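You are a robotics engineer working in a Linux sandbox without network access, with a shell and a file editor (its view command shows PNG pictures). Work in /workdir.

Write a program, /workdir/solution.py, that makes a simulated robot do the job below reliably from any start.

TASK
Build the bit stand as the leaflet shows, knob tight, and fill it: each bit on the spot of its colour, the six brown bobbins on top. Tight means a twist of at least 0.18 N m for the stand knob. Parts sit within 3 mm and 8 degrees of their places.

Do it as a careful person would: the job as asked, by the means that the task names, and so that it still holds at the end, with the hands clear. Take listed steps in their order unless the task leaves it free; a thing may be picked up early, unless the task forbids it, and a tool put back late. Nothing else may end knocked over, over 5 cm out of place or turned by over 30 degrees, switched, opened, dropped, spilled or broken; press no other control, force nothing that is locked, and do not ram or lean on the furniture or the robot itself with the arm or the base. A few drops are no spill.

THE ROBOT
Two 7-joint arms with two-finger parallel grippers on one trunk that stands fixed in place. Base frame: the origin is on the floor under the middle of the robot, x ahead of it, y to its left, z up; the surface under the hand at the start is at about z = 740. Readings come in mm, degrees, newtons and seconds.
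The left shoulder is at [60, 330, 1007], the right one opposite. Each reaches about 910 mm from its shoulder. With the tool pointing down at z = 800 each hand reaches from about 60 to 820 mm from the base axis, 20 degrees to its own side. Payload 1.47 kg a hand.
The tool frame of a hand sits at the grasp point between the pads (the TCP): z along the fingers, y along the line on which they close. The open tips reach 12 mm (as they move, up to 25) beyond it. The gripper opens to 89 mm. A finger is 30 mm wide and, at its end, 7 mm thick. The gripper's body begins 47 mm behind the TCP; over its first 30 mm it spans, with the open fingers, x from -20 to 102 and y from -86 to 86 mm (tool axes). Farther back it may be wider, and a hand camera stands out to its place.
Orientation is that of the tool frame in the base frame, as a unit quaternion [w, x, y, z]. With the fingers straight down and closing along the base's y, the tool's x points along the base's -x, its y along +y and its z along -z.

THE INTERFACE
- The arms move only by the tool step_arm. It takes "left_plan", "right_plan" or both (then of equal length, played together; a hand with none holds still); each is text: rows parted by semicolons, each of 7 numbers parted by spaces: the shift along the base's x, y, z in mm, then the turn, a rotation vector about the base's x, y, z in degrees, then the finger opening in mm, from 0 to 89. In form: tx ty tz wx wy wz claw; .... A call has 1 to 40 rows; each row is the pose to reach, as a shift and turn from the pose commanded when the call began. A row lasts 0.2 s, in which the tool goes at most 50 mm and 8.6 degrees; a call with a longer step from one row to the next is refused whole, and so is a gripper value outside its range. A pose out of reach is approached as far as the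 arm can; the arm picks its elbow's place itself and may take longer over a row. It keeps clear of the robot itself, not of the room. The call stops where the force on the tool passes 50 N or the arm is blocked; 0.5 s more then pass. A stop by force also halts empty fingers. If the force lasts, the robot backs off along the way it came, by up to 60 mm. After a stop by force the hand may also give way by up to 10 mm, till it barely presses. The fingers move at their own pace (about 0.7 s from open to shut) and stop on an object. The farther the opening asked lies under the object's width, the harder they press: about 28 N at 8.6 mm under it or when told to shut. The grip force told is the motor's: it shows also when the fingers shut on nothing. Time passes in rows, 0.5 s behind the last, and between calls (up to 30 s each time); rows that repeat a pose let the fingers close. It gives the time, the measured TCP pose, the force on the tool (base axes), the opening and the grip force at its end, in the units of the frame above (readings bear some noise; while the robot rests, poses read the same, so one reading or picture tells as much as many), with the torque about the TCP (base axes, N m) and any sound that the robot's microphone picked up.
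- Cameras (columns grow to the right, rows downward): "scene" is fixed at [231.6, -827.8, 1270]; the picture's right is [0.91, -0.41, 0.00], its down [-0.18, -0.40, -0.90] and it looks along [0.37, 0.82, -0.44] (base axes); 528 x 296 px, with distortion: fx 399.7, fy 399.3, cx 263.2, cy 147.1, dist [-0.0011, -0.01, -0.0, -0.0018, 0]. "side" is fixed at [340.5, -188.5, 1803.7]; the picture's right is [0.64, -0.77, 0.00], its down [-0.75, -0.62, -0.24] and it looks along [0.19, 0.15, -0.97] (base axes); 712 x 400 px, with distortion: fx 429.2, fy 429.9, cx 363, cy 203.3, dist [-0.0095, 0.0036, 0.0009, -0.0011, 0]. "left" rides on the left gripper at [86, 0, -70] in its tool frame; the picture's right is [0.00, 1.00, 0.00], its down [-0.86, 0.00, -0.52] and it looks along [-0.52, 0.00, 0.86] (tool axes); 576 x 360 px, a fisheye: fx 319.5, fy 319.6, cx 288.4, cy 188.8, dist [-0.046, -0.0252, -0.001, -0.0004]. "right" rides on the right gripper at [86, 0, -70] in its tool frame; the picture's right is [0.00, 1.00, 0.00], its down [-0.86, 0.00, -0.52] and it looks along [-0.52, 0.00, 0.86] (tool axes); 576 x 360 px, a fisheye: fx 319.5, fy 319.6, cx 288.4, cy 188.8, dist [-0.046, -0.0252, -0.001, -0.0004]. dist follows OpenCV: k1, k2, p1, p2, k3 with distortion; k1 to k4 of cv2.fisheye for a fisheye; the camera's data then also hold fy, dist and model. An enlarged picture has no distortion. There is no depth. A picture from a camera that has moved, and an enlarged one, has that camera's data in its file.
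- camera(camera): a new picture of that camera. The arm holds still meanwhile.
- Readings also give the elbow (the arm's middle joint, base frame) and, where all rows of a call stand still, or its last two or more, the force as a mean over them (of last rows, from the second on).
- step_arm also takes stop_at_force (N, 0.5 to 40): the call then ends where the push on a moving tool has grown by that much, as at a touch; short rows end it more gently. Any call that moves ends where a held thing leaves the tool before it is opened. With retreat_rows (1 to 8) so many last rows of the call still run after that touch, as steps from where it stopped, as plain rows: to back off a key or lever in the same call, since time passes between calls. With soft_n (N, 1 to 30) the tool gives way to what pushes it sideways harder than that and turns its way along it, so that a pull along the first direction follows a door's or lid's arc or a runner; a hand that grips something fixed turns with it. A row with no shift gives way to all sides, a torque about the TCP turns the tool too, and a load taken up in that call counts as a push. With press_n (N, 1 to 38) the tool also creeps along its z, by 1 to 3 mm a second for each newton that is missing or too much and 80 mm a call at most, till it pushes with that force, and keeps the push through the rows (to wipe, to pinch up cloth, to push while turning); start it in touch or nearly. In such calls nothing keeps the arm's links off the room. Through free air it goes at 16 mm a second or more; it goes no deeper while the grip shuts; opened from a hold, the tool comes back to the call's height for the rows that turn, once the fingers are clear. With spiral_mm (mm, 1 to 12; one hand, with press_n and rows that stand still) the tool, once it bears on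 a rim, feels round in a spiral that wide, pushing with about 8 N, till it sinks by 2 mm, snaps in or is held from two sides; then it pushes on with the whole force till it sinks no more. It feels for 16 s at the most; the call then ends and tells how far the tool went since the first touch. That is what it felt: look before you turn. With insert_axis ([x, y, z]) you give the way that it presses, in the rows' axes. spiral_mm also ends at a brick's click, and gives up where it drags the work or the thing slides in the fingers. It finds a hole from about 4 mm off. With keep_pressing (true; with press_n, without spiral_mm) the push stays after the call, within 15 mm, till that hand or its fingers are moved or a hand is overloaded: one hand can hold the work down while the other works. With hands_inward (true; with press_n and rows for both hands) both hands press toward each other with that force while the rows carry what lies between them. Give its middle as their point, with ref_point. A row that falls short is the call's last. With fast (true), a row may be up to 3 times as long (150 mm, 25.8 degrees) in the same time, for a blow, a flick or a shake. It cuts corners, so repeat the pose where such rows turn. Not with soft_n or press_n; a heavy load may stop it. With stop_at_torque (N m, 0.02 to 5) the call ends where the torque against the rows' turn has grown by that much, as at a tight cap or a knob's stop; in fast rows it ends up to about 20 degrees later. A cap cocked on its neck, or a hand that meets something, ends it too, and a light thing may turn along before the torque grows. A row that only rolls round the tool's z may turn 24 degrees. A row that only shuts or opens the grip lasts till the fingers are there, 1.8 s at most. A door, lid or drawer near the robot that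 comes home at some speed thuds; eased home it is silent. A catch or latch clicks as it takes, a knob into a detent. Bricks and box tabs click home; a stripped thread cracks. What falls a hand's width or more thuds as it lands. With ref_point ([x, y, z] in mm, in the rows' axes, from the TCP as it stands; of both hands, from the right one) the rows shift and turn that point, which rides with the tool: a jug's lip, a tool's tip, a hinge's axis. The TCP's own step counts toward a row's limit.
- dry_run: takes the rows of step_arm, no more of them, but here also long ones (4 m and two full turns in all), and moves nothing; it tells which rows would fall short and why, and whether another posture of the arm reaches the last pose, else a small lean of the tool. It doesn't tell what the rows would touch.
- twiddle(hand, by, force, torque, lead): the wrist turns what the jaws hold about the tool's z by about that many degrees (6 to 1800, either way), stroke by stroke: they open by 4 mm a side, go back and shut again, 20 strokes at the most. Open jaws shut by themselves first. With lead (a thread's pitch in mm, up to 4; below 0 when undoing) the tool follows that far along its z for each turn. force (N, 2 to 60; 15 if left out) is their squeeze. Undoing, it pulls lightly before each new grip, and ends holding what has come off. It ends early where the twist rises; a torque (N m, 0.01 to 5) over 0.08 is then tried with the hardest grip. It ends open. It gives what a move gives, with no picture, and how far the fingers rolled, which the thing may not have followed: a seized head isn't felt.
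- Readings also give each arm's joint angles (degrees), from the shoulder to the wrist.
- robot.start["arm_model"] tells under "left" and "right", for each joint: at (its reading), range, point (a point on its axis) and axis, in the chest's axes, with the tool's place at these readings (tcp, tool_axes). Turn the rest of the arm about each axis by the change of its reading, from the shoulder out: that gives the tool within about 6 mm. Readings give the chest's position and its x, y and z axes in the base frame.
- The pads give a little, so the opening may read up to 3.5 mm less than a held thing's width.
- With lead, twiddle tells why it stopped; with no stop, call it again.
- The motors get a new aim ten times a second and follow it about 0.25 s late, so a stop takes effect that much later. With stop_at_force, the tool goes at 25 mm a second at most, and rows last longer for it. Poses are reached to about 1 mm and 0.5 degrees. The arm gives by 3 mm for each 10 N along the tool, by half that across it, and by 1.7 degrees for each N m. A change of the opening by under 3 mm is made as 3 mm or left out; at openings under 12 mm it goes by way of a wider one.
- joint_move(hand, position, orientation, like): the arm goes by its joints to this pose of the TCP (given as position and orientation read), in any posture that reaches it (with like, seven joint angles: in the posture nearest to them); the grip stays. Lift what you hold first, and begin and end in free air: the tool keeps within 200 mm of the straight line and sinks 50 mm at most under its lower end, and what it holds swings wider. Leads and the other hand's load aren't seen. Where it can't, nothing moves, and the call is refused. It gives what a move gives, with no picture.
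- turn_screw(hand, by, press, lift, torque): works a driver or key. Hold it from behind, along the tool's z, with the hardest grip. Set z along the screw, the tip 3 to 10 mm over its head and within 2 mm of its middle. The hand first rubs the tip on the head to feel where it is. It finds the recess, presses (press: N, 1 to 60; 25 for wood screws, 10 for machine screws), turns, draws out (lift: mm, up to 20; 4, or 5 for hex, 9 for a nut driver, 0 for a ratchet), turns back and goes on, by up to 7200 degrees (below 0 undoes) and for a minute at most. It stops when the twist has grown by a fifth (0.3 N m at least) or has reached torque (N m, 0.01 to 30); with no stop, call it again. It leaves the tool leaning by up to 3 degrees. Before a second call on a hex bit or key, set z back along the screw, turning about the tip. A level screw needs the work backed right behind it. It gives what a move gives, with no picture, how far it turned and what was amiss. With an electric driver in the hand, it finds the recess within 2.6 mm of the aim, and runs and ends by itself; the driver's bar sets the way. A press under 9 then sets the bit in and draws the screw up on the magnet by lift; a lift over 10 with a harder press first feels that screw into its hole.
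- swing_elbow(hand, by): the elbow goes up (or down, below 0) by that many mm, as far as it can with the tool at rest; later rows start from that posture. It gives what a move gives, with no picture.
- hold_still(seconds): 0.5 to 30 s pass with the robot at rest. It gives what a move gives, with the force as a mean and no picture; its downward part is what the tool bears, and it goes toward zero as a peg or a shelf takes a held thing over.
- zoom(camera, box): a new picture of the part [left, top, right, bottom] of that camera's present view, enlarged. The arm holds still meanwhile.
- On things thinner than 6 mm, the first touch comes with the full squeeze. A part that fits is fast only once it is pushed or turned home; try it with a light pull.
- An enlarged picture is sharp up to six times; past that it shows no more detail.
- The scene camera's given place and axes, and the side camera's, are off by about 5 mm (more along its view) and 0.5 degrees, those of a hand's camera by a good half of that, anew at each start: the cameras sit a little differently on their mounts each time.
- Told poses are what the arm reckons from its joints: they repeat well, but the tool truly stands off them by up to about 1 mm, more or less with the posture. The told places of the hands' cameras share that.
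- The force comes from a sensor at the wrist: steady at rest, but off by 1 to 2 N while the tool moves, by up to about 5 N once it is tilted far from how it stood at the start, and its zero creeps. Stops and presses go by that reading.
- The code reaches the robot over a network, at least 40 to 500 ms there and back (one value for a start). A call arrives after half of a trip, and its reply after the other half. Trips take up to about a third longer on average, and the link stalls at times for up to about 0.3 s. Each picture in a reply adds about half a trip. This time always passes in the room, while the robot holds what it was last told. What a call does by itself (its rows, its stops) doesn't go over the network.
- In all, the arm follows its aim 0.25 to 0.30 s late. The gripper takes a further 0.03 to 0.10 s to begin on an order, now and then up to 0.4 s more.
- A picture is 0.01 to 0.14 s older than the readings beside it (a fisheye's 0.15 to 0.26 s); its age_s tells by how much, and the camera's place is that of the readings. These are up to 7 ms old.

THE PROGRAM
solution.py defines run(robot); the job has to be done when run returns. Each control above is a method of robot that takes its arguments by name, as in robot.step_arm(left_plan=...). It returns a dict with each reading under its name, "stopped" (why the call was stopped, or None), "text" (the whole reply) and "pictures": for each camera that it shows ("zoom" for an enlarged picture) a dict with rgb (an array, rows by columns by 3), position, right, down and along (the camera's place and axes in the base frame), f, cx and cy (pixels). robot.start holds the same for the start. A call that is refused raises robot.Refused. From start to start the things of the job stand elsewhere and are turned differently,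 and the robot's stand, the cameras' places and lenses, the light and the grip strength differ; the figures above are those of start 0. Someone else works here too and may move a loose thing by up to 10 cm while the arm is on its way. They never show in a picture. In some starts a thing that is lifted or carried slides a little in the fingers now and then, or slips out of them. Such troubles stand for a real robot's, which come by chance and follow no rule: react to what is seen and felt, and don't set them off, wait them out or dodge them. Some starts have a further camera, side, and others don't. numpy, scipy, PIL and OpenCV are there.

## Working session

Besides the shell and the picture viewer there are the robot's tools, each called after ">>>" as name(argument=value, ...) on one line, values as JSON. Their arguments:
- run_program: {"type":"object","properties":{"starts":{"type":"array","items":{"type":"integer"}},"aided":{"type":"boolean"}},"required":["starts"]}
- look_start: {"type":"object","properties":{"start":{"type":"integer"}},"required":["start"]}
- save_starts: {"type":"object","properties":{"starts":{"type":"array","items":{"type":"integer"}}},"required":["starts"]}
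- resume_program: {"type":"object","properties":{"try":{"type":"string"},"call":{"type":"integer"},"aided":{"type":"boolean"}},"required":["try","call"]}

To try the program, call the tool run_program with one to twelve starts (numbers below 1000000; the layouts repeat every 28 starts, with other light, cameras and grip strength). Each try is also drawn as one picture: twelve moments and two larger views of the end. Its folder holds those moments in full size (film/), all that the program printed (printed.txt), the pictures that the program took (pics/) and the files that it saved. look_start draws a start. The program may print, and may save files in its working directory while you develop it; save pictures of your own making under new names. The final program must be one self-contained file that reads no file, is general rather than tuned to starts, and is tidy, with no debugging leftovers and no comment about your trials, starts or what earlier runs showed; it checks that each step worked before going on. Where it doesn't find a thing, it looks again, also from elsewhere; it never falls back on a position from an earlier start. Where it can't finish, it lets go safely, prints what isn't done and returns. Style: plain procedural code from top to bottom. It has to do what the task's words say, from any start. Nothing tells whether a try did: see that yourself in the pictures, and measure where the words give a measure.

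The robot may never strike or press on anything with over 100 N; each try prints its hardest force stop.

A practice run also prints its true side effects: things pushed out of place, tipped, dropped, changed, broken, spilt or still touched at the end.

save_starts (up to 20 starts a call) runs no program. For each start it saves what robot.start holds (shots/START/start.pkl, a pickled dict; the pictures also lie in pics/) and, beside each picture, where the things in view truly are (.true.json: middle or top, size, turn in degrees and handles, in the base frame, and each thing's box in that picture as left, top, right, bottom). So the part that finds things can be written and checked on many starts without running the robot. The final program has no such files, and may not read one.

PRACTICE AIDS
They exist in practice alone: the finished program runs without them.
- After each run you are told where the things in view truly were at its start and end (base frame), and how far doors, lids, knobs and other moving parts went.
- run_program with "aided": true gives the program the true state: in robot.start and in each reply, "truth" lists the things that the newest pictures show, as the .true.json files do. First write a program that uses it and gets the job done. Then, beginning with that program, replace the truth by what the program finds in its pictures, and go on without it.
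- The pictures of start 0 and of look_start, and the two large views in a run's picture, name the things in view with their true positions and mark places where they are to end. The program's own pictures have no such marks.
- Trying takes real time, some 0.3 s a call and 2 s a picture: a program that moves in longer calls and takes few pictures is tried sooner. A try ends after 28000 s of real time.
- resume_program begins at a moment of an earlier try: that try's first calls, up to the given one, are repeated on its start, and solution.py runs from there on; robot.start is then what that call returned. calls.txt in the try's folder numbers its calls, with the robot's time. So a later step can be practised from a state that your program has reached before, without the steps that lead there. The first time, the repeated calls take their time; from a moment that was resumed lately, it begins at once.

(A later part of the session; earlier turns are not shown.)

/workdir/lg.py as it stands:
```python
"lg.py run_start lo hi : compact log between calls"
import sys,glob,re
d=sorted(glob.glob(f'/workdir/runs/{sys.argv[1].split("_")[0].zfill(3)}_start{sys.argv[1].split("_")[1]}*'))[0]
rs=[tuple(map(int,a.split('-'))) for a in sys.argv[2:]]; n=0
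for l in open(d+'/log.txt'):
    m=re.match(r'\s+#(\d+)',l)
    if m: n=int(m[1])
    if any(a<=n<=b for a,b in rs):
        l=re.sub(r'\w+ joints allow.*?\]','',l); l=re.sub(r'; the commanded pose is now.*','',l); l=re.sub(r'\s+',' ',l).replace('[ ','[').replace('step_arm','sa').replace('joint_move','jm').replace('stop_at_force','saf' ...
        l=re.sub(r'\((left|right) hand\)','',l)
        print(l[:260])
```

```bash
cd /workdir; python lg.py 34_97 720-756 | cut -c1-220; echo ------; python lg.py 34_88 715-750 | cut -c1-220
```

```text
 #720 sa r6 {'saf': 5} t1468 p[739.1 -267.2 818.4] w35.7 g0.1 F[0.1 0.2 0. ] M0.01 J[4 52 3 64 -3 64 -143] 
 fit measured n[722] d[0.13 0.08 0. ] t[0.16 0.4 -0. ] s0.68 
 fit measured n[722] d[-0.07 0.2 0.34] t[0.13 0.28 -0. ] s0.68 
 fit measured n[722] d[0. -0.01 0. ] t[0.01 0.01 -0. ] s0.68 
 #723 sa r1 t1470 p[740.2 -266.7 817.8] w35.7 g0.1 F[-0.2 0.2 0. ] M0.01 J[4 52 3 64 -3 64 -143] 
 #724 sa r12 {'saf': 3} t1474 p[740. -266.9 786.7] w35.7 g0.1 F[-0.1 0.2 -0.3] M0.01 J[4 55 3 65 -3 60 -143] 
 #725 sa r3 t1475 p[740.1 -266.7 787.1] w29.6 g27.6 F[0.1 0.2 0.2] M0.01 J[4 55 3 65 -3 60 -143] 
 #726 sa r2 t1476 p[739.3 -266.9 835.8] w29.6 g27.9 F[0. 0.6 -0.6] M0.0 J[3 51 4 63 -3 66 -143] 
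 fit check_grip n[728] d[-0.43 0.24 -0.48] t[0.04 -0.13 -1.32] s0.76 
 fit check_grip n[728] d[-0.51 0.3 -0.36] t[0.02 -0.21 0. ] s0.76 
 grip <kind=knob p=[0.65 -0. 14.74] R=[-0. -0. -1.] lean=0 touch=[0. 0. 0.] hand=right> 
 #729 sa r6 t1480 p[724.4 -268. 975.7] w29.6 g28.0 F[-0.1 0.1 0. ] M0.01 J[3 44 5 52 -4 84 -143] 
 #730 jm r t1485 p[646.4 7.1 975.4] w29.6 g27.9 F[0.1 0.1 -0.3] M0.01 J[31 49 -2 44 1 88 65] 
 #731 sa r6 {'saf': 5} t1488 p[662.2 16.3 928.8] w29.6 g27.9 F[0. 0.2 -0.3] M0.01 J[30 55 -2 40 2 85 65] 
 #734 sa r2 t1491 p[632.9 -24.2 929.5] w29.6 g28.2 F[-0.2 0.5 -0.3] M0.0 J[29 38 -2 69 2 73 63] 
 fit find_rod n[733, 736] d[0.32 0.12 -0.3 ] t[0. 0. 0.] s0.72 
 #737 sa r2 t1494 p[670.2 10.5 921.5] w29.6 g28.1 F[0.1 0.2 -0.6] M0.02 J[30 57 -2 37 2 85 64] 
 fit check_grip n[739] d[0.04 0. -0.03] t[-0.05 -0.14 0.26] s0.67 
 fit check_grip n[739] d[0.08 -0.02 0.03] t[-0.06 -0.09 -0. ] s0.67 
 grip <kind=knob p=[0.68 -0.03 14.77] R=[-0. 0. -1.] lean=0 touch=[0. 0. 0.] hand=right> 
 #740 sa r1 t1497 p[670.6 10.6 913.5] w29.6 g27.8 F[0. 0. -0.6] M0.01 J[30 57 -2 40 2 83 64] 
 #741 sa r10 {'saf': 3} t1499 p[670.3 10.4 905.8] w29.6 g27.7 F[-0.4 0.5 -0.3] M0.01 J[30 56 -2 42 2 82 64] STOP row 6 : touch; the commanded pose now lies on the row's line, as far along as the tool got 
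 #742 sa l3 t1501 p[450.8 495.1 1015.3] w0.0 g19.8 F[0.4 -1.1 -0.1] M-0.01 J[-29 -5 -7 116 25 79 64] 
 #743 jm l t1504 p[546.7 181.2 975.2] w0.0 g20.1 F[0.8 -1.5 -0.6] M0.07 J[3 -7 2 139 92 41 -31] 
 #744 sa l6 {'saf': 5} t1509 p[546.3 181.6 860.2] w0.0 g19.5 F[0.8 -1.3 -0.6] M0.07 J[3 9 2 139 108 44 -55] 
 #745 sa l4 {'saf': 4} t1515 p[612.7 90.7 794.3] w0.0 g20.1 F[0.7 -1.5 -0.5] M0.07 J[14 30 2 120 122 39 -62] 
 #746 sa l5 {'saf': 3} t1517 p[612.6 90.8 786.8] w0.0 g20.4 F[0.6 -1.4 -0.2] M0.09 J[14 32 2 119 123 40 -62] STOP row 5 : touch; the commanded pose now lies on the row's line, as far along as the tool got 
 #747 sa l4 {'press_n': 14, 'insert_axis': [0, 0, -1], 'keep_pressing': True} t1519 p[612.9 90.6 786.4] w0.0 g19.7 F[-5.3 1.3 14.3] M0.01 J[14 32 1 119 123 41 -63] 
 #748 twiddle r {'by': 1800, 'force': 15, 'torque': 0.26, 'lead': 1.5} t1538 p[669.6 11.2 903.1] w0.0 g20.7 F[0.1 0.2 -0.1] M0.01 J[26 56 10 43 -8 81 -13] STOP the grip shut on nothing fingers rolled: 100.0|strokes: 2 
 #749 sa l1 t1539 p[613.3 90.9 786.3] w0.0 g19.9 F[0.7 -0.5 3.8] M0.07 J[14 32 1 119 123 40 -63] 
 #750 sa l1 t1540 p[612.1 91.3 789.2] w0.0 g19.9 F[0.5 -1.6 -0.6] M0.11 J[14 31 2 120 123 40 -62] 
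 #751 sa l4 t1542 p[545.8 181.4 860. ] w0.0 g19.5 F[0.3 -1.5 -0.6] M0.12 J[7 9 -2 139 109 44 -55] 
 #752 sa l6 t1544 p[546. 181.1 975.3] w0.0 g20.2 F[0.4 -1.5 -0.8] M0.1 J[7 -8 -2 140 91 40 -31] 
 #753 jm l t1548 p[450.2 494.4 1015.3] w0.0 g19.9 F[0.5 -1.1 0. ] M-0.01 J[-28 -5 -8 116 25 79 64] 
knob: the knob is not on the rod 
 #754 sa r6 t1550 p[645.2 -3.5 974.8] w0.0 g20.7 F[0.1 -0.2 -0.2] M0.0 J[24 46 10 50 -7 85 -12] 
 #755 sa l3 t1552 p[450.1 494.6 1014.4] w88.9 g0.0 F[0.4 -1.4 0. ] M0.0 J[-28 -5 -8 116 25 79 64] 
 #756 jm r t1554 p[449.3 -495.1 1014.9] w0.0 g21.1 F[-0.2 0. -0.7] M0.0 J[-29 -5 -7 116 25 79 64] 
------
 #717 sa r1 t1426 p[693.5 -386.5 818.9] w35.2 g0.1 F[0.3 1.4 -1. ] M-0.05 J[-5 40 0 84 0 54 7] 
 #718 sa r12 {'saf': 3} t1429 p[694. -386.6 787.9] w35.2 g0.1 F[0.9 1.7 0.1] M-0.04 J[-5 43 0 85 0 51 7] 
 #719 sa r3 t1430 p[694.1 -386.6 788.1] w29.5 g21.1 F[0.8 1.7 0.2] M-0.03 J[-5 43 0 85 0 51 7] 
 #720 sa r2 t1431 p[693.7 -386.8 837.7] w29.5 g20.3 F[0.5 1.6 -0.9] M-0.04 J[-5 39 0 84 0 56 7] 
 fit check_grip n[722] d[-0.47 0.03 0.45] t[0.21 -0.27 1.15] s0.60 
 fit check_grip n[722] d[1.13 -0.23 2.42] t[0.29 0.93 -0. ] s0.73 
 grip <kind=knob p=[1.11 0. 12.14] R=[0.01 0. -1. ] lean=0 touch=[0. 0. 0.] hand=right> 
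 #723 sa r6 t1435 p[693.5 -386.9 974. ] w29.5 g21.4 F[0.9 1.6 -1.2] M-0.04 J[-5 33 0 70 0 75 7] 
 #724 jm r t1437 p[625.7 11.4 975. ] w29.5 g20.5 F[0.8 0.8 -0.4] M-0.04 J[31 42 1 56 -1 82 50] 
 #725 sa r6 {'saf': 5} t1440 p[625.5 11.6 927.3] w29.5 g20.8 F[0.7 1.8 -0.3] M-0.03 J[31 41 1 65 -1 74 50] 
 #728 sa r2 t1443 p[602.5 -58.7 926.8] w29.5 g20.9 F[0.4 1.7 -0.5] M-0.03 J[27 28 0 86 0 66 45] 
 fit find_rod n[727, 730] d[1.06 1.23 2.02] t[0. 0. 0.] s0.68 
 #731 sa r1 t1447 p[619.9 -37.9 922.7] w29.5 g21.6 F[0.6 1.4 -0.5] M-0.03 J[28 34 0 78 -1 68 46] 
 fit check_grip n[733] d[0.01 0.01 -0.01] t[-0.03 -0.04 1.2 ] s0.68 
 fit check_grip n[733] d[0.05 -0.01 0.03] t[0. -0.01 -0. ] s0.68 
 grip <kind=knob p=[1.12 -0.01 12.15] R=[0.01 0. -1. ] lean=0 touch=[0. 0. 0.] hand=right> 
 #734 sa r1 t1450 p[619.6 -38.2 912.7] w29.5 g21.0 F[0.6 1.7 -0.5] M-0.03 J[28 34 0 79 -1 66 46] 
 #735 sa r1 t1451 p[621. -38.3 912.8] w29.5 g20.7 F[0.7 1.5 -0.3] M-0.04 J[28 34 0 78 -1 67 46] 
 #736 sa r10 {'saf': 3} t1453 p[621.1 -38.2 907.7] w29.5 g21.0 F[0.9 1.6 0.1] M-0.03 J[28 34 0 79 -1 66 46] STOP row 5 : touch; the commanded pose now lies on the row's line, as far along as the tool got 
 #737 sa l3 t1455 p[449.9 495.2 1014.1] w0.0 g15.2 F[-0.4 -0.6 -0.3] M0.01 J[-25 -5 -11 116 24 79 64] 
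 #738 jm l t1457 p[494.8 131.8 974.1] w0.0 g15.6 F[-0.7 -0.8 -1.4] M0.08 J[18 -15 -1 147 100 31 148] 
 #739 sa l6 {'saf': 5} t1463 p[495.8 132.6 861.4] w0.0 g15.0 F[-0.5 -0.8 -1.4] M0.07 J[16 3 -2 147 121 39 120] 
 #740 sa l4 {'saf': 4} t1469 p[562.3 41.8 795.8] w0.0 g15.7 F[-0.6 -0.7 -1.4] M0.05 J[22 26 2 126 135 37 112] 
 #741 sa l5 {'saf': 3} t1471 p[562.8 42.3 786.9] w0.0 g15.6 F[-0.4 -0.7 -1.1] M0.04 J[22 28 2 125 135 38 111] 
 #742 sa l4 {'press_n': 14, 'insert_axis': [0, 0, -1], 'keep_pressing': True} t1473 p[563.2 42. 786.4] w0.0 g15.3 F[-8. 3.8 15.8] M-0.05 J[21 28 2 125 136 39 110] 
 #743 twiddle r {'by': 1800, 'force': 15, 'torque': 0.26, 'lead': 1.5} t1492 p[620.4 -38. 904.4] w0.0 g15.9 F[0.7 1.3 -0.8] M-0.03 J[20 35 11 80 -8 65 -10] STOP the grip shut on nothing fingers rolled: 120.0|strokes: 2 
 #744 sa l1 t1494 p[563.5 41.9 786.5] w0.0 g15.8 F[-0.2 0. 2.6] M0.06 J[22 28 2 125 135 38 111] 
 #745 sa l1 t1494 p[562.7 42.7 788.3] w0.0 g15.4 F[-0.6 -0.6 -1.5] M0.04 J[22 28 2 125 135 38 111] 
 #746 sa l4 t1496 p[495.3 132. 861.4] w0.0 g15.5 F[-0.5 -0.7 -1.5] M0.04 J[15 3 0 147 120 39 120] 
 #747 sa l6 t1498 p[495.3 131.8 975.3] w0.0 g15.1 F[-0.5 -0.8 -1.8] M0.06 J[16 -15 1 147 99 32 148] 
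 #748 jm l t1502 p[450.8 494.6 1014.9] w0.0 g15.4 F[-0.3 -0.2 -0.5] M-0.01 J[-32 -5 -4 116 25 79 64] 
knob: the knob is not on the rod 
 #749 sa r6 t1504 p[620.5 -38.4 974.5] w0.0 g16.0 F[0.7 1.4 -0.8] M-0.04 J[20 33 11 72 -7 76 -10] 
 #750 sa r3 t1506 p[620.5 -38.2 975.5] w88.8 g0.1 F[0.7 1.4 -0.6] M-0.03 J[20 33 11 71 -7 76 -10] 
```

```bash
cd /workdir; cat src/i_job.py; cat off.py | head -80
```

```text
# ---------------------------------------------------------------- the job

MOST_ROUNDS = 18  # for one job


def list_jobs():
    """The leaflet's parts with their steps, each with its pose in the base's own frame."""
    jobs = [Record(kind=colour, name=colour + " bit", step=i // 5, p=BASE_SOCKETS[SPOTS.index(colour)] + SOCKET_FLOOR * UP)
            for i, colour in enumerate(LOWER_BITS)]
    jobs += [Record(kind=kind, name=kind, step=2 + i, p=height * UP) for i, (kind, height) in enumerate(SEATS.items())]
    jobs += [Record(kind="brown", name="brown bobbin", step=5, p=foot + (SEATS["tier"] + SOCKET_FLOOR) * UP)
             for foot in TIER_SOCKETS]
    return [changed(job, p=job.p + WAIST[job.kind] * UP, R=np.eye(3), tried=False, tight=False, done=False, rounds=0, setbacks=0)
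            for job in jobs]


def gap_between(one, another):
    ours, theirs = (placed(part, np.vstack(SKINS[part.kind]))[::5] for part in (one, another))
    return length(ours[:, None] - theirs).min()


def thought_away(jobs, plan):
    """What a plan gives if the parts of these done jobs are thought away."""
    for job in jobs:
        job.done = False
    try:
        return plan()
    finally:
        for job in jobs:
            job.done = True


def lay_aside(part, grasp, job=None):
    """Moves a loose part, or the seated part of a done job, to a free place."""
    seen = hover_over(part, *grasp)
    forget(part)
    if job:
        job.done, job.tried = False, True
    pick(seen, *grasp[:2])
    if job:
        job.tried = False
    put_down(HANDS)
    world.last_seen = None


def fewest_barring(jobs, plan):
    """As few of these done jobs as must be thought away for a plan to succeed, the first ones by preference."""
    if not jobs or not thought_away(jobs, plan):
        return []
    for job in jobs[::-1]:
        rest = [one for one in jobs if one is not job]
        jobs = rest if rest and thought_away(rest, plan) else jobs
    return jobs


def unseat_for(part, ways):
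    """For a part that fell onto the stand: takes out one of the seated bits that bar one of these ways; tells whether it did."""
    seated = [job for job in world.jobs if job.done and job.kind in HEADS and seat_of(job).p[2] > part.p[2] - 10]
    seated = sorted(seated, key=lambda job: gap_between(part, seat_of(job)))[:7]
    for way in ways:
        for job in fewest_barring(seated, way):
            bit = seat_of(job)
            grasp = thought_away([job], lambda: plan_shifting(bit, resting_places(bit, HANDS)))
            if grasp:
                lay_aside(bit, grasp, job)
                return True
    return False


def make_room(part):
    """Frees a hemmed-in part: lays a neighbour aside, or else shoves the part itself."""
    stroke = plan_shove(part)
    ways = [lambda: carrying_grasps(part, by_shank=False),
            lambda: part.kind in HEADS and carrying_grasps(part, by_shank=True),
            lambda: plan_shove(part)]
    if on_stand(part) and unseat_for(part, ways[:1] if stroke else ways):
        return
    for near in sorted((near for near in loose_parts() if near is not part), key=lambda near: gap_between(part, near)):
        grasp = gap_between(part, near) < (15 if stroke else 60) and plan_shifting(near, resting_places(near, HANDS))
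        if grasp:
            return lay_aside(near, grasp)
    if not stroke:
        raise Setback(f"the {part.kind} part is hemmed in")
    shove(part, *stroke)


def work_on(job):
    """One round of a job: its part is fitted, or driven home, or laid out so that it can be gripped for fitting."""
    part = inspect(job) if job.tried else None
    if accept(job, part, seat_of(job)):
        return
    job.tried = bool(part)
    part = part or locate(job.kind)
    for _ in range(3):
        hands, fitting = plan_fitting(part, job)
        if job.tried and not fitting:
            raise Setback(f"the {job.name} cannot be gripped in its place")
        grasp = fitting or plan_shifting(part, resting_places(part, hands))
        if not grasp:
            return make_room(part)
        world.last_seen = part.p
        world.misses.append((part.kind, part.p))
        seen = hover_over(part, *grasp)
        as_planned = length(seen.p - part.p) < 3.5 and abs(seen.R[:, 2] @ part.R[:, 2]) > np.cos(np.radians(8))
        part.p, part.R = seen.p, seen.R
        if as_planned:
            break
    if job.tried:
        return press_home(job, part, *grasp[:2])
    pick(part, *grasp[:2])
    forget(part)
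    world.misses.pop()
    if fitting:
        fit_part(job)
    else:
        put_down(hands)


def attempt(action, *arguments, times=3):
    """Repeats an action till it works, each time a little differently; tells whether it did."""
    for _ in range(times):
        try:
            action(*arguments)
            return True
        except TROUBLES as setback:
            print(setback)
            world.doubt = min(world.doubt + 0.5, 1.5)
    return False


def pursue(job):
    """Works on a job till it is done, or has had three more setbacks while its part is not in the way of the others."""
    world.last_seen, patience = None, job.setbacks + 3
    while not job.done and job.rounds < MOST_ROUNDS:
        if job.setbacks >= patience and not any(part.kind == job.kind and on_stand(part) for part in loose_parts()):
            return
        job.rounds += 1
        world.doubt = min(0.3 * job.setbacks, 1.5)
        try:
            if not world.stand_known:
                find_stand()
            work_on(job)
        except TROUBLES as setback:
            print(f"{job.name}: {setback}")
            job.setbacks += 1
            world.stand_known &= not isinstance(setback, Surprise)
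            attempt(let_go)


def do_jobs():
    """Does the jobs step by step, within a step the far places first; one that keeps failing waits for the others of its step."""
    while True:
        step = min((job.step for job in world.jobs if not job.done), default=None)
        waiting = [job for job in world.jobs if job.step == step and not job.done and job.rounds < MOST_ROUNDS]
        if not waiting:
            return
        pursue(min(waiting, key=lambda job: (job.setbacks // 3, -seat_of(job).p[0])))


def review():
    """Looks the stand over; a bit that is not in its socket is taken up again as a job."""
    world.doubt = 0
    views = [lined_up(view) for view in find_stand()]
    for job in world.jobs:
        if job.done and job.kind in HEADS and not (seen_in_seat(views, seat_of(job), 0) or inspect(job)):
            job.done, job.tried = False, True


def run(robot):
    connect(robot)
    world.jobs, world.parts, world.misses, world.snags, world.bumps = list_jobs(), [], [], [], []
    world.doubt, world.chance, world.stand_known = 0.0, np.random.default_rng(0), True
    if attempt(get_bearings, times=5):
        do_jobs()
        attempt(review)
        do_jobs()
    for hand in HANDS:
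        attempt(park, hand)
    for job in world.jobs:
        if not job.done:
            print("not done:", job.name)
"offline helpers"
import pickle,numpy as np,cv2,time
import main as M
from main import *
from montage import montage
np.set_printoptions(precision=2,suppress=True,linewidth=200)
def fake(s=0):
    st=pickle.load(open(f'/workdir/shots/{s}/start.pkl','rb')); connect(Record(start=st,Refused=KeyError)); return st
def rgb_of(view,g=0.7): return np.clip((np.clip(np.exp(view.image)-12,0,255)[...,::-1]/255.)**g*255,0,255).astype(np.uint8).copy()
def draw(view,shape,p,R,im=None,col=(0,255,0),screens=()):
    if im is None: im=rgb_of(view)
    X,N=outline(view,shape,p,R,screens)
    for u,v in project(view,X): cv2.circle(im,(int(round(u)),int(round(v))),0,col,-1)
    return im

import glob,json,re
from PIL import Image
def rundir(tag): return sorted(glob.glob(f'/workdir/runs/{tag.split("_")[0].zfill(3)}_start{tag.split("_")[1]}*'))[0]
def restore(tag,n):
    d=rundir(tag); ks=sorted(int(f.split('/')[-1][:-4]) for f in glob.glob(d+'/state/*.pkl')); k=max([k for k in ks if k<=n] or ks[:1])
    w,r=pickle.load(open(f'{d}/state/{k}.pkl','rb')); world.bumps=[]; vars(world).update(w); vars(rig).update(r)
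def picture(tag,n,hand,width):
    zs=[int(l.split()[0]) for l in open(rundir(tag)+'/calls.txt') if l.split()[-1]=='zoom']; fs=sorted(glob.glob(rundir(tag)+'/pics/*_zoom.json'),key=lambda f:int(f.split('/')[-1].split('_')[0]))
    f=fs[zs.index(n)][:-5]; pic=json.load(open(f+'.json')); pic['rgb']=np.array(Image.open(f+'.png').convert('RGB'))
    rig.readings[hand+'_grip_width']=width; v=view_of(pic,hand); v.n=n; return v
def nums(s): return np.array(s.split(),float)
def sheet(ims,W=320,labels=None,out='/workdir/tmp/m.png'):
    ims=[cv2.resize(im,None,fx=W/max(im.shape[:2]),fy=W/max(im.shape[:2]),interpolation=cv2.INTER_AREA) for im in ims]; montage(ims,min(len(ims),1280//W),out,1,labels)
```

```bash
cd /workdir; for d in runs/034_start* runs/032_start* runs/031_start*; do echo == $d; grep -n -B12 -A3 -m1 "twiddle" $d/log.txt | grep -E "twiddle|saf': 3\} .*STOP|grip <kind=knob" | grep -v " l[0-9]* {'saf': 3.*w0.0\| r[0-9]* {'saf': 3.*w0.0" | sed -E "s/\{'by[^}]*\}//; s/J\[[^]]*\]//; s/the commanded pose.*//; s/R=.*//" | cut -c1-190; done 2>&1 | head -150
```

```text
== runs/034_start87
822-      grip <kind=knob p=[-0.41  0.07 14.15] 
832:   #746 twiddle r  t1480 p[621.2 -40.8 902.7] w44.4 g0.1 F[-0.4  0.3  0.7] M-0.03   fingers rolled: 1040.0|strokes: 7
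835-   #750 twiddle r  t1544 p[621.  -39.8 895.1] w44.4 g0.0 F[-0.4  0.1  0.9] M-0.03   fingers rolled: 900.0|strokes: 6
== runs/034_start88
834-      grip <kind=knob p=[ 1.12 -0.01 12.15] 
844:   #743 twiddle r  t1492 p[620.4 -38.  904.4] w0.0 g15.9 F[ 0.7  1.3 -0.8] M-0.03  STOP the grip shut on nothing fingers rolled: 120.0|strokes: 2
== runs/034_start89
749-      grip <kind=knob p=[-0.11 -0.03 13.7 ] 
758:   #687 twiddle r  t1532 p[620.3  10.5 899.3] w43.6 g0.1 F[ 0.6 -0.6 -0.7] M0.02   fingers rolled: 1160.0|strokes: 7
761-   #691 twiddle r  t1595 p[620.1   9.8 896.6] w42.8 g0.1 F[ 0.5 -0.5 -0.9] M0.01   fingers rolled: 890.0|strokes: 6
== runs/034_start90
814-      grip <kind=knob p=[-0.66  0.11 14.69] 
824:   #735 twiddle r  t1405 p[620.5 -39.9 905. ] w42.8 g0.1 F[-0.9 -0.9  0.7] M-0.01   fingers rolled: 1010.0|strokes: 7
827-   #739 twiddle r  t1466 p[621.2 -40.8 898. ] w42.8 g0.0 F[-0.7 -0.8  1.2] M-0.01   fingers rolled: 900.0|strokes: 6
== runs/034_start91
1014-      grip <kind=knob p=[-0.   -0.01 13.93] 
1024:   #929 twiddle r  t2040 p[620.7 -39.4 901. ] w42.8 g0.1 F[-1.4  0.  -0.2] M0.0   fingers rolled: 1010.0|strokes: 7
1027-   #933 twiddle r  t2104 p[620.2 -40.8 897.7] w42.8 g0.1 F[-0.8  0.3 -0.1] M0.01   fingers rolled: 900.0|strokes: 6
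== runs/034_start92
== runs/034_start93
809-      grip <kind=knob p=[-0.48  0.06 13.95] 
818:   #726 twiddle r  t1595 p[574.8   9.6 902.8] w43.9 g0.0 F[-0.8 -0.2 -2. ] M0.01   fingers rolled: 1060.0|strokes: 7
821-   #730 twiddle r  t1659 p[574.9   9.3 897.6] w43.6 g0.0 F[-0.8 -0.1 -2. ] M0.01   fingers rolled: 890.0|strokes: 6
== runs/034_start95
783-      grip <kind=knob p=[-0.22 -0.07 14.34] 
792:   #700 twiddle r  t1435 p[620.9   9.2 899.9] w43.6 g0.1 F[ 0.6 -1.3  0.6] M-0.01   fingers rolled: 990.0|strokes: 7
795-   #704 twiddle r  t1497 p[621.2   9.1 896.8] w42.4 g0.0 F[ 0.  -1.   0.5] M-0.01   fingers rolled: 900.0|strokes: 6
== runs/034_start96
788-      grip <kind=knob p=[-0.24 -0.04 13.34] 
797:   #711 twiddle r  t1582 p[621.  -40.6 902.5] w43.9 g0.0 F[-0.1 -0.7 -0.5] M0.0   fingers rolled: 1020.0|strokes: 7
800-   #715 twiddle r  t1645 p[621.6 -40.8 896. ] w42.8 g0.0 F[ 0.  -0.6 -0.4] M0.0   fingers rolled: 890.0|strokes: 6
== runs/034_start97
838-      grip <kind=knob p=[ 0.68 -0.03 14.77] 
847:   #748 twiddle r  t1538 p[669.6  11.2 903.1] w0.0 g20.7 F[ 0.1  0.2 -0.1] M0.01  STOP the grip shut on nothing fingers rolled: 100.0|strokes: 2
== runs/034_start98
794-      grip <kind=knob p=[-0.58  0.06 14.12] 
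803:   #730 twiddle r  t1436 p[621.7 -40.4 904. ] w42.9 g0.2 F[-0.9  0.6  0.7] M-0.02   fingers rolled: 1010.0|strokes: 7
806-   #734 twiddle r  t1499 p[621.5 -41.5 899. ] w42.9 g0.1 F[-0.7  0.7  0.6] M-0.02   fingers rolled: 900.0|strokes: 6
== runs/034_start99
883-      grip <kind=knob p=[-0.6  -0.03 13.48] 
893:   #801 twiddle r  t1696 p[600.1 -41.3 903.4] w44.1 g0.0 F[1.5 0.2 0.8] M0.0   fingers rolled: 920.0|strokes: 6
896-   #805 twiddle r  t1759 p[600.8 -41.1 896.1] w42.9 g0.1 F[1.1 0.5 1.1] M0.0   fingers rolled: 910.0|strokes: 6
== runs/032_start56
814-      grip <kind=knob p=[-0.07  0.08 13.43] 
824:   #749 twiddle r  t1568 p[608.1 -48.5 903.5] w42.7 g0.1 F[-0.6 -0.2 -0.4] M0.01   fingers rolled: 1010.0|strokes: 7
827-   #753 twiddle r  t1632 p[608.9 -48.7 897.6] w42.3 g0.1 F[-0.6  0.  -0.5] M0.02   fingers rolled: 900.0|strokes: 6
== runs/032_start57
786-      grip <kind=knob p=[-0.43  0.05 13.97] 
795:   #708 twiddle r  t1412 p[577.1 -33.3 901.4] w42.4 g0.0 F[ 1.  -0.3 -1.2] M0.05   fingers rolled: 910.0|strokes: 6
798-   #712 twiddle r  t1476 p[577.5 -33.6 897. ] w42.4 g0.0 F[ 0.7 -0.3 -0.9] M0.03   fingers rolled: 910.0|strokes: 6
== runs/032_start58
== runs/032_start59
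868-      grip <kind=knob p=[-0.21 -0.02 13.82] 
878:   #799 twiddle r  t1652 p[620.1 -40.4 901.3] w43.7 g0.1 F[ 0.1  0.7 -0.4] M-0.01   fingers rolled: 1010.0|strokes: 7
881-   #803 twiddle r  t1715 p[619.6 -40.  896.7] w42.3 g0.0 F[ 0.   0.6 -0.3] M-0.02   fingers rolled: 900.0|strokes: 6
== runs/032_start60
824-      grip <kind=knob p=[ 0.37  0.08 13.41] 
834:   #745 twiddle r  t1452 p[620.  -40.5 899.2] w42.5 g0.1 F[0.  0.1 0. ] M0.0   fingers rolled: 1000.0|strokes: 7
837-   #749 twiddle r  t1515 p[620.9 -40.8 897.3] w42.5 g0.0 F[ 0.5 -0.5  0.3] M-0.01   fingers rolled: 900.0|strokes: 6
== runs/032_start61
785-      grip <kind=knob p=[ 0.05 -0.06 14.51] 
795:   #701 twiddle r  t1549 p[620.4  10.1 899.6] w44.4 g0.1 F[ 0.5 -0.4  0.6] M0.0   fingers rolled: 1170.0|strokes: 7
798-   #705 twiddle r  t1614 p[621.6  10.  893.5] w44.1 g0.1 F[0.4 0.  0.3] M0.01   fingers rolled: 900.0|strokes: 6
== runs/032_start62
840-      grip <kind=knob p=[ 0.95  0.04 13.46] 
849:   #750 twiddle r  t1810 p[567.2 -40.7 897.6] w43.7 g0.1 F[-0.4  0.2 -0.4] M0.01   fingers rolled: 1030.0|strokes: 7
852-   #754 twiddle r  t1876 p[567.9 -40.9 894.4] w42.5 g0.1 F[-0.4  0.1 -0.4] M0.03   fingers rolled: 880.0|strokes: 6
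== runs/032_start63
918-      grip <kind=knob p=[ 0.62  0.03 13.98] 
928:   #832 twiddle r  t2018 p[622.3 -41.4 902.8] w44.0 g0.0 F[-0.2 -0.9  0.6] M-0.02   fingers rolled: 1190.0|strokes: 7
931-   #836 twiddle r  t2083 p[621.9 -41.2 897.7] w44.0 g0.0 F[-0.1 -1.2  0.2] M-0.01   fingers rolled: 890.0|strokes: 6
== runs/032_start64
839-      grip <kind=knob p=[-0.3   0.06 12.61] 
848:   #776 twiddle r  t1603 p[620.4 -42.7 901.9] w44.6 g0.0 F[-0.6  0.6  1.1] M0.04   fingers rolled: 950.0|strokes: 6
851-   #780 twiddle r  t1667 p[620.5 -43.1 896.5] w44.6 g0.0 F[-0.8  0.5  1.1] M0.04   fingers rolled: 900.0|strokes: 6
== runs/032_start65
827-      grip <kind=knob p=[ 0.56  0.02 13.89] 
837:   #760 twiddle r  t1608 p[574.9   9.8 902.5] w43.8 g0.0 F[ 2.6 -1.4 -0.8] M0.02   fingers rolled: 1010.0|strokes: 7
840-   #764 twiddle r  t1671 p[575.    9.8 896.2] w42.3 g0.0 F[ 3.1 -1.3 -0.8] M0.02   fingers rolled: 900.0|strokes: 6
== runs/032_start66
871-      grip <kind=knob p=[-0.06 -0.03 13.51] 
880:   #791 twiddle r  t1582 p[618.7 -50.5 901.7] w43.6 g0.1 F[-1.4  1.4 -1.4] M-0.01   fingers rolled: 1000.0|strokes: 7
883-   #795 twiddle r  t1647 p[619.8 -50.8 897.7] w42.8 g0.2 F[-1.2  1.  -1.6] M0.0   fingers rolled: 900.0|strokes: 6
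== runs/032_start67
831-      grip <kind=knob p=[-0.08 -0.04 12.47] 
841:   #745 twiddle r  t1468 p[617.7   9.4 904.1] w44.0 g0.1 F[-0.9  0.8  0. ] M-0.01   fingers rolled: 970.0|strokes: 6
844-   #749 twiddle r  t1531 p[617.9   9.3 898.2] w42.9 g0.0 F[-1.1  0.6  0.5] M-0.02   fingers rolled: 900.0|strokes: 6
== runs/031_start50
914-      grip <kind=knob p=[ 0.92 -0.02 14.65] 
923:   #836 twiddle r  t1635 p[619.5 -41.4 902.8] w44.0 g0.1 F[ 0.4 -0.3 -1. ] M0.01   fingers rolled: 1030.0|strokes: 7
926-   #840 twiddle r  t1697 p[620.7 -41.8 897. ] w43.7 g0.1 F[ 0.4 -0.4 -0.8] M0.02   fingers rolled: 900.0|strokes: 6
== runs/031_start51
924-      grip <kind=knob p=[ 0.24  0.1  14.09] 
934:   #849 twiddle r  t1797 p[613.2  64.7 900.9] w43.5 g0.0 F[-0.2 -0.2  0.3] M0.0   fingers rolled: 990.0|strokes: 7
937-   #853 twiddle r  t1860 p[613.9  65.6 894.6] w42.3 g0.1 F[-0.1 -0.1  0.6] M0.0   fingers rolled: 900.0|strokes: 6
== runs/031_start52
823-      grip <kind=knob p=[-0.08  0.03 13.88] 
832:   #741 twiddle r  t1694 p[621.  -39.1 900.7] w43.7 g0.1 F[-0.3 -0.8 -0.3] M0.01   fingers rolled: 1000.0|strokes: 7
835-   #745 twiddle r  t1759 p[621.  -40.3 898. ] w42.5 g0.1 F[ 0.  -0.5 -0.4] M0.01   fingers rolled: 900.0|strokes: 6
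== runs/031_start53
884-      grip <kind=knob p=[ 0.92 -0.03 14.27] 
893:   #790 twiddle r  t1576 p[605.  -42.7 901.7] w43.5 g0.1 F[-0.8  0.3  0.1] M-0.01   fingers rolled: 910.0|strokes: 6
896-   #794 twiddle r  t1639 p[605.4 -43.1 895.1] w42.4 g0.1 F[-0.8  0.3  0.1] M0.02   fingers rolled: 910.0|strokes: 6
== runs/031_start68
830-      grip <kind=knob p=[-0.17 -0.02 13.79] 
839:   #759 twiddle r  t1412 p[620.8 -40.7 902. ] w43.7 g0.0 F[-0.5  0.7  0.2] M0.0   fingers rolled: 1030.0|strokes: 7
842-   #763 twiddle r  t1483 p[621.6 -42.3 897.2] w43.7 g0.2 F[-0.5  0.6  0.5] M0.0   fingers rolled: 1080.0|strokes: 7
== runs/031_start70
893-      grip <kind=knob p=[-0.69  0.02 13.  ] 
903:   #822 twiddle r  t1619 p[620.1 -40.  901.9] w44.0 g0.0 F[-0.8  0.1 -0.6] M-0.03   fingers rolled: 1060.0|strokes: 7
906-   #826 twiddle r  t1681 p[621.5 -40.2 895.8] w43.7 g0.0 F[-1.2  0.3 -0.4] M-0.03   fingers rolled: 900.0|strokes: 6
== runs/031_start71
831-      grip <kind=knob p=[-0.27  0.02 14.36] 
840:   #743 twiddle r  t1418 p[597.8 -41.9 900.1] w44.0 g0.1 F[ 0.1 -0.3 -0.5] M0.0   fingers rolled: 940.0|strokes: 6
843-   #747 twiddle r  t1481 p[599.5 -42.8 895.1] w44.0 g0.0 F[ 0.2 -0.2 -0.5] M0.0   fingers rolled: 900.0|strokes: 6
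== runs/031_start72
905-      grip <kind=knob p=[ 0.35 -0.08 14.85] 
914:   #830 twiddle r  t1680 p[618.5 -39.7 900.9] w43.7 g0.0 F[ 0.4 -0.3 -0.4] M0.02   fingers rolled: 1000.0|strokes: 7
917-   #834 twiddle r  t1743 p[619.6 -40.5 895.1] w42.5 g0.0 F[ 0.4 -0.4 -0.3] M0.02   fingers rolled: 900.0|strokes: 6
== runs/031_start74
895-      grip <kind=knob p=[-0.38  0.09 13.27] 
905:   #806 twiddle r  t1873 p[621.  -39.9 901.7] w43.5 g0.1 F[-0.4 -1.6  0.3] M-0.01   fingers rolled: 1010.0|strokes: 7
908-   #810 twiddle r  t1938 p[621.  -40.2 897.2] w42.4 g0.1 F[-0.5 -1.7  0.3] M0.0   fingers rolled: 900.0|strokes: 6
== runs/031_start77
901-      grip <kind=knob p=[ 0.44  0.05 14.18] 
910:   #802 twiddle r  t1833 p[670.1 -41.  899.9] w43.7 g0.1 F[ 0.6 -0.9 -0.3] M-0.02   fingers rolled: 1140.0|strokes: 7
913-   #806 twiddle r  t1897 p[669.7 -41.2 896.6] w42.8 g0.0 F[ 0.2 -0.6 -0.6] M-0.01   fingers rolled: 900.0|strokes: 6
== runs/031_start82
823-      grip <kind=knob p=[ 0.6   0.07 14.51] 
833:   #754 twiddle r  t1556 p[620.6  10.  899.6] w42.2 g0.0 F[ 0.4 -0.1  0.4] M0.0   fingers rolled: 1160.0|strokes: 7
836-   #758 twiddle r  t1636 p[620.6   9.5 897.3] w42.9 g0.1 F[ 0.2 -0.1  0.4] M0.0  STOP the twist at the wrist rose to the torque asked for fingers rolled: 993.0|strokes: 8
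== runs/031_start83
811-      grip <kind=knob p=[-0.83  0.1  14.2 ] 
821:   #744 twiddle r  t1473 p[618.2  10.4 901.2] w44.0 g0.1 F[-0.9 -0.1 -0.3] M0.0   fingers rolled: 990.0|strokes: 7
824-   #748 twiddle r  t1537 p[618.7  10.6 895.2] w43.6 g0.0 F[-0.9 -0.6 -0.3] M0.01   fingers rolled: 900.0|strokes: 6
```

```bash
cd /workdir; cat > t107.py <<'E'
import glob,re,numpy as np
for d in sorted(glob.glob('runs/03[124]_start*')+glob.glob('runs/02[0-79]_start*')+glob.glob('runs/030_start*')):
    try: L=open(d+'/log.txt').read().splitlines()
    except: continue
    idx=[i for i,l in enumerate(L) if ' twiddle ' in l]
    prev=-100
    for i in idx:
        # first twiddle after a press
        if 'keep_pressing' not in L[i-1]: continue
        hand=L[i].split()[2]
        back=L[max(0,i-25):i]
        g=[l for l in back if 'grip <kind=knob' in l]
        own=[l for l in back if re.search(r'#\d+ sa '+hand+r'\d+',l)]
        if not g or not own: continue
        gp=np.array(re.search(r'p=\[([^\]]*)\]',g[-1]).group(1).split(),float)
        gR=re.search(r'R=\[([^\]]*)\]',g[-1]).group(1)
        p=np.array(re.search(r' p\[([^\]]*)\]',own[-1]).group(1).split(),float)
        q=np.array(re.search(r' p\[([^\]]*)\]',L[i]).group(1).split(),float)
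        fr=[l for l in back if 'find_rod' in l]
        J=re.search(r'J\[([^\]]*)\]',own[-1]).group(1)
        print(d[5:],hand,'grip',gp,'touch',p,'knob z %.1f'%(p[2]-gp[2]),'after',np.round(q-p,1),'STOP' in own[-1],re.search(r'g([\d.]+)',own[-1]).group(1),J,'|',re.search(r'(STOP.*)?fingers rolled.*',L[i]).group(0)[-40:] , re.search(r'd\[[^\]]*\]',fr[-1]).group(0) if fr else '')
E
python t107.py | cut -c1-230
```

```text
(no output)
```

```bash
cd /workdir; sed -n 832,850p runs/034_start97/log.txt | cut -c1-200; cat lg.py
```

```text
   #731 step_arm r6 {'stop_at_force': 5} t1488 p[662.2  16.3 928.8] w29.6 g27.9 F[ 0.   0.2 -0.3] M0.01 J[30 55 -2 40  2 85 65]  
   #734 step_arm r2  t1491 p[632.9 -24.2 929.5] w29.6 g28.2 F[-0.2  0.5 -0.3] M0.0 J[29 38 -2 69  2 73 63]  
      fit find_rod n[733, 736] d[ 0.32  0.12 -0.3 ] t[0. 0. 0.] s0.72
   #737 step_arm r2  t1494 p[670.2  10.5 921.5] w29.6 g28.1 F[ 0.1  0.2 -0.6] M0.02 J[30 57 -2 37  2 85 64]  
      fit check_grip n[739] d[ 0.04  0.   -0.03] t[-0.05 -0.14  0.26] s0.67
      fit check_grip n[739] d[ 0.08 -0.02  0.03] t[-0.06 -0.09 -0.  ] s0.67
      grip <kind=knob p=[ 0.68 -0.03 14.77] R=[-0.  0. -1.] lean=0 touch=[0. 0. 0.] hand=right> 
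   #740 step_arm r1  t1497 p[670.6  10.6 913.5] w29.6 g27.8 F[ 0.   0.  -0.6] M0.01 J[30 57 -2 40  2 83 64]  
   #741 step_arm r10 {'stop_at_force': 3} t1499 p[670.3  10.4 905.8] w29.6 g27.7 F[-0.4  0.5 -0.3] M0.01 J[30 56 -2 42  2 82 64] STOP stopped in row 6 (right hand): the force on the tool changed by as
   #742 step_arm l3  t1501 p[ 450.8  495.1 1015.3] w0.0 g19.8 F[ 0.4 -1.1 -0.1] M-0.01 J[-29  -5  -7 116  25  79  64]  
   #743 joint_move l  t1504 p[546.7 181.2 975.2] w0.0 g20.1 F[ 0.8 -1.5 -0.6] M0.07 J[  3  -7   2 139  92  41 -31]  
   #744 step_arm l6 {'stop_at_force': 5} t1509 p[546.3 181.6 860.2] w0.0 g19.5 F[ 0.8 -1.3 -0.6] M0.07 J[  3   9   2 139 108  44 -55]  
   #745 step_arm l4 {'stop_at_force': 4} t1515 p[612.7  90.7 794.3] w0.0 g20.1 F[ 0.7 -1.5 -0.5] M0.07 J[ 14  30   2 120 122  39 -62]  
   #746 step_arm l5 {'stop_at_force': 3} t1517 p[612.6  90.8 786.8] w0.0 g20.4 F[ 0.6 -1.4 -0.2] M0.09 J[ 14  32   2 119 123  40 -62] STOP stopped in row 5 (left hand): the force on the tool changed b
   #747 step_arm l4 {'press_n': 14, 'insert_axis': [0, 0, -1], 'keep_pressing': True} t1519 p[612.9  90.6 786.4] w0.0 g19.7 F[-5.3  1.3 14.3] M0.01 J[ 14  32   1 119 123  41 -63]  
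   #748 twiddle r {'by': 1800, 'force': 15, 'torque': 0.26, 'lead': 1.5} t1538 p[669.6  11.2 903.1] w0.0 g20.7 F[ 0.1  0.2 -0.1] M0.01 J[ 26  56  10  43  -8  81 -13] STOP the grip shut on nothing fing
   #749 step_arm l1  t1539 p[613.3  90.9 786.3] w0.0 g19.9 F[ 0.7 -0.5  3.8] M0.07 J[ 14  32   1 119 123  40 -63]  
   #750 step_arm l1  t1540 p[612.1  91.3 789.2] w0.0 g19.9 F[ 0.5 -1.6 -0.6] M0.11 J[ 14  31   2 120 123  40 -62]  
   #751 step_arm l4  t1542 p[545.8 181.4 860. ] w0.0 g19.5 F[ 0.3 -1.5 -0.6] M0.12 J[  7   9  -2 139 109  44 -55]  
"lg.py run_start lo hi : compact log between calls"
import sys,glob,re
d=sorted(glob.glob(f'/workdir/runs/{sys.argv[1].split("_")[0].zfill(3)}_start{sys.argv[1].split("_")[1]}*'))[0]
rs=[tuple(map(int,a.split('-'))) for a in sys.argv[2:]]; n=0
for l in open(d+'/log.txt'):
    m=re.match(r'\s+#(\d+)',l)
    if m: n=int(m[1])
    if any(a<=n<=b for a,b in rs):
        l=re.sub(r'\w+ joints allow.*?\]','',l); l=re.sub(r'; the commanded pose is now.*','',l); l=re.sub(r'\s+',' ',l).replace('[ ','[').replace('step_arm','sa').replace('joint_move','jm').replace('stop_at_force','saf').replace('stopped in row','row').replace('the force on the tool changed by as much as was asked','touch')
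        l=re.sub(r'\((left|right) hand\)','',l)
        print(l[:260])
```

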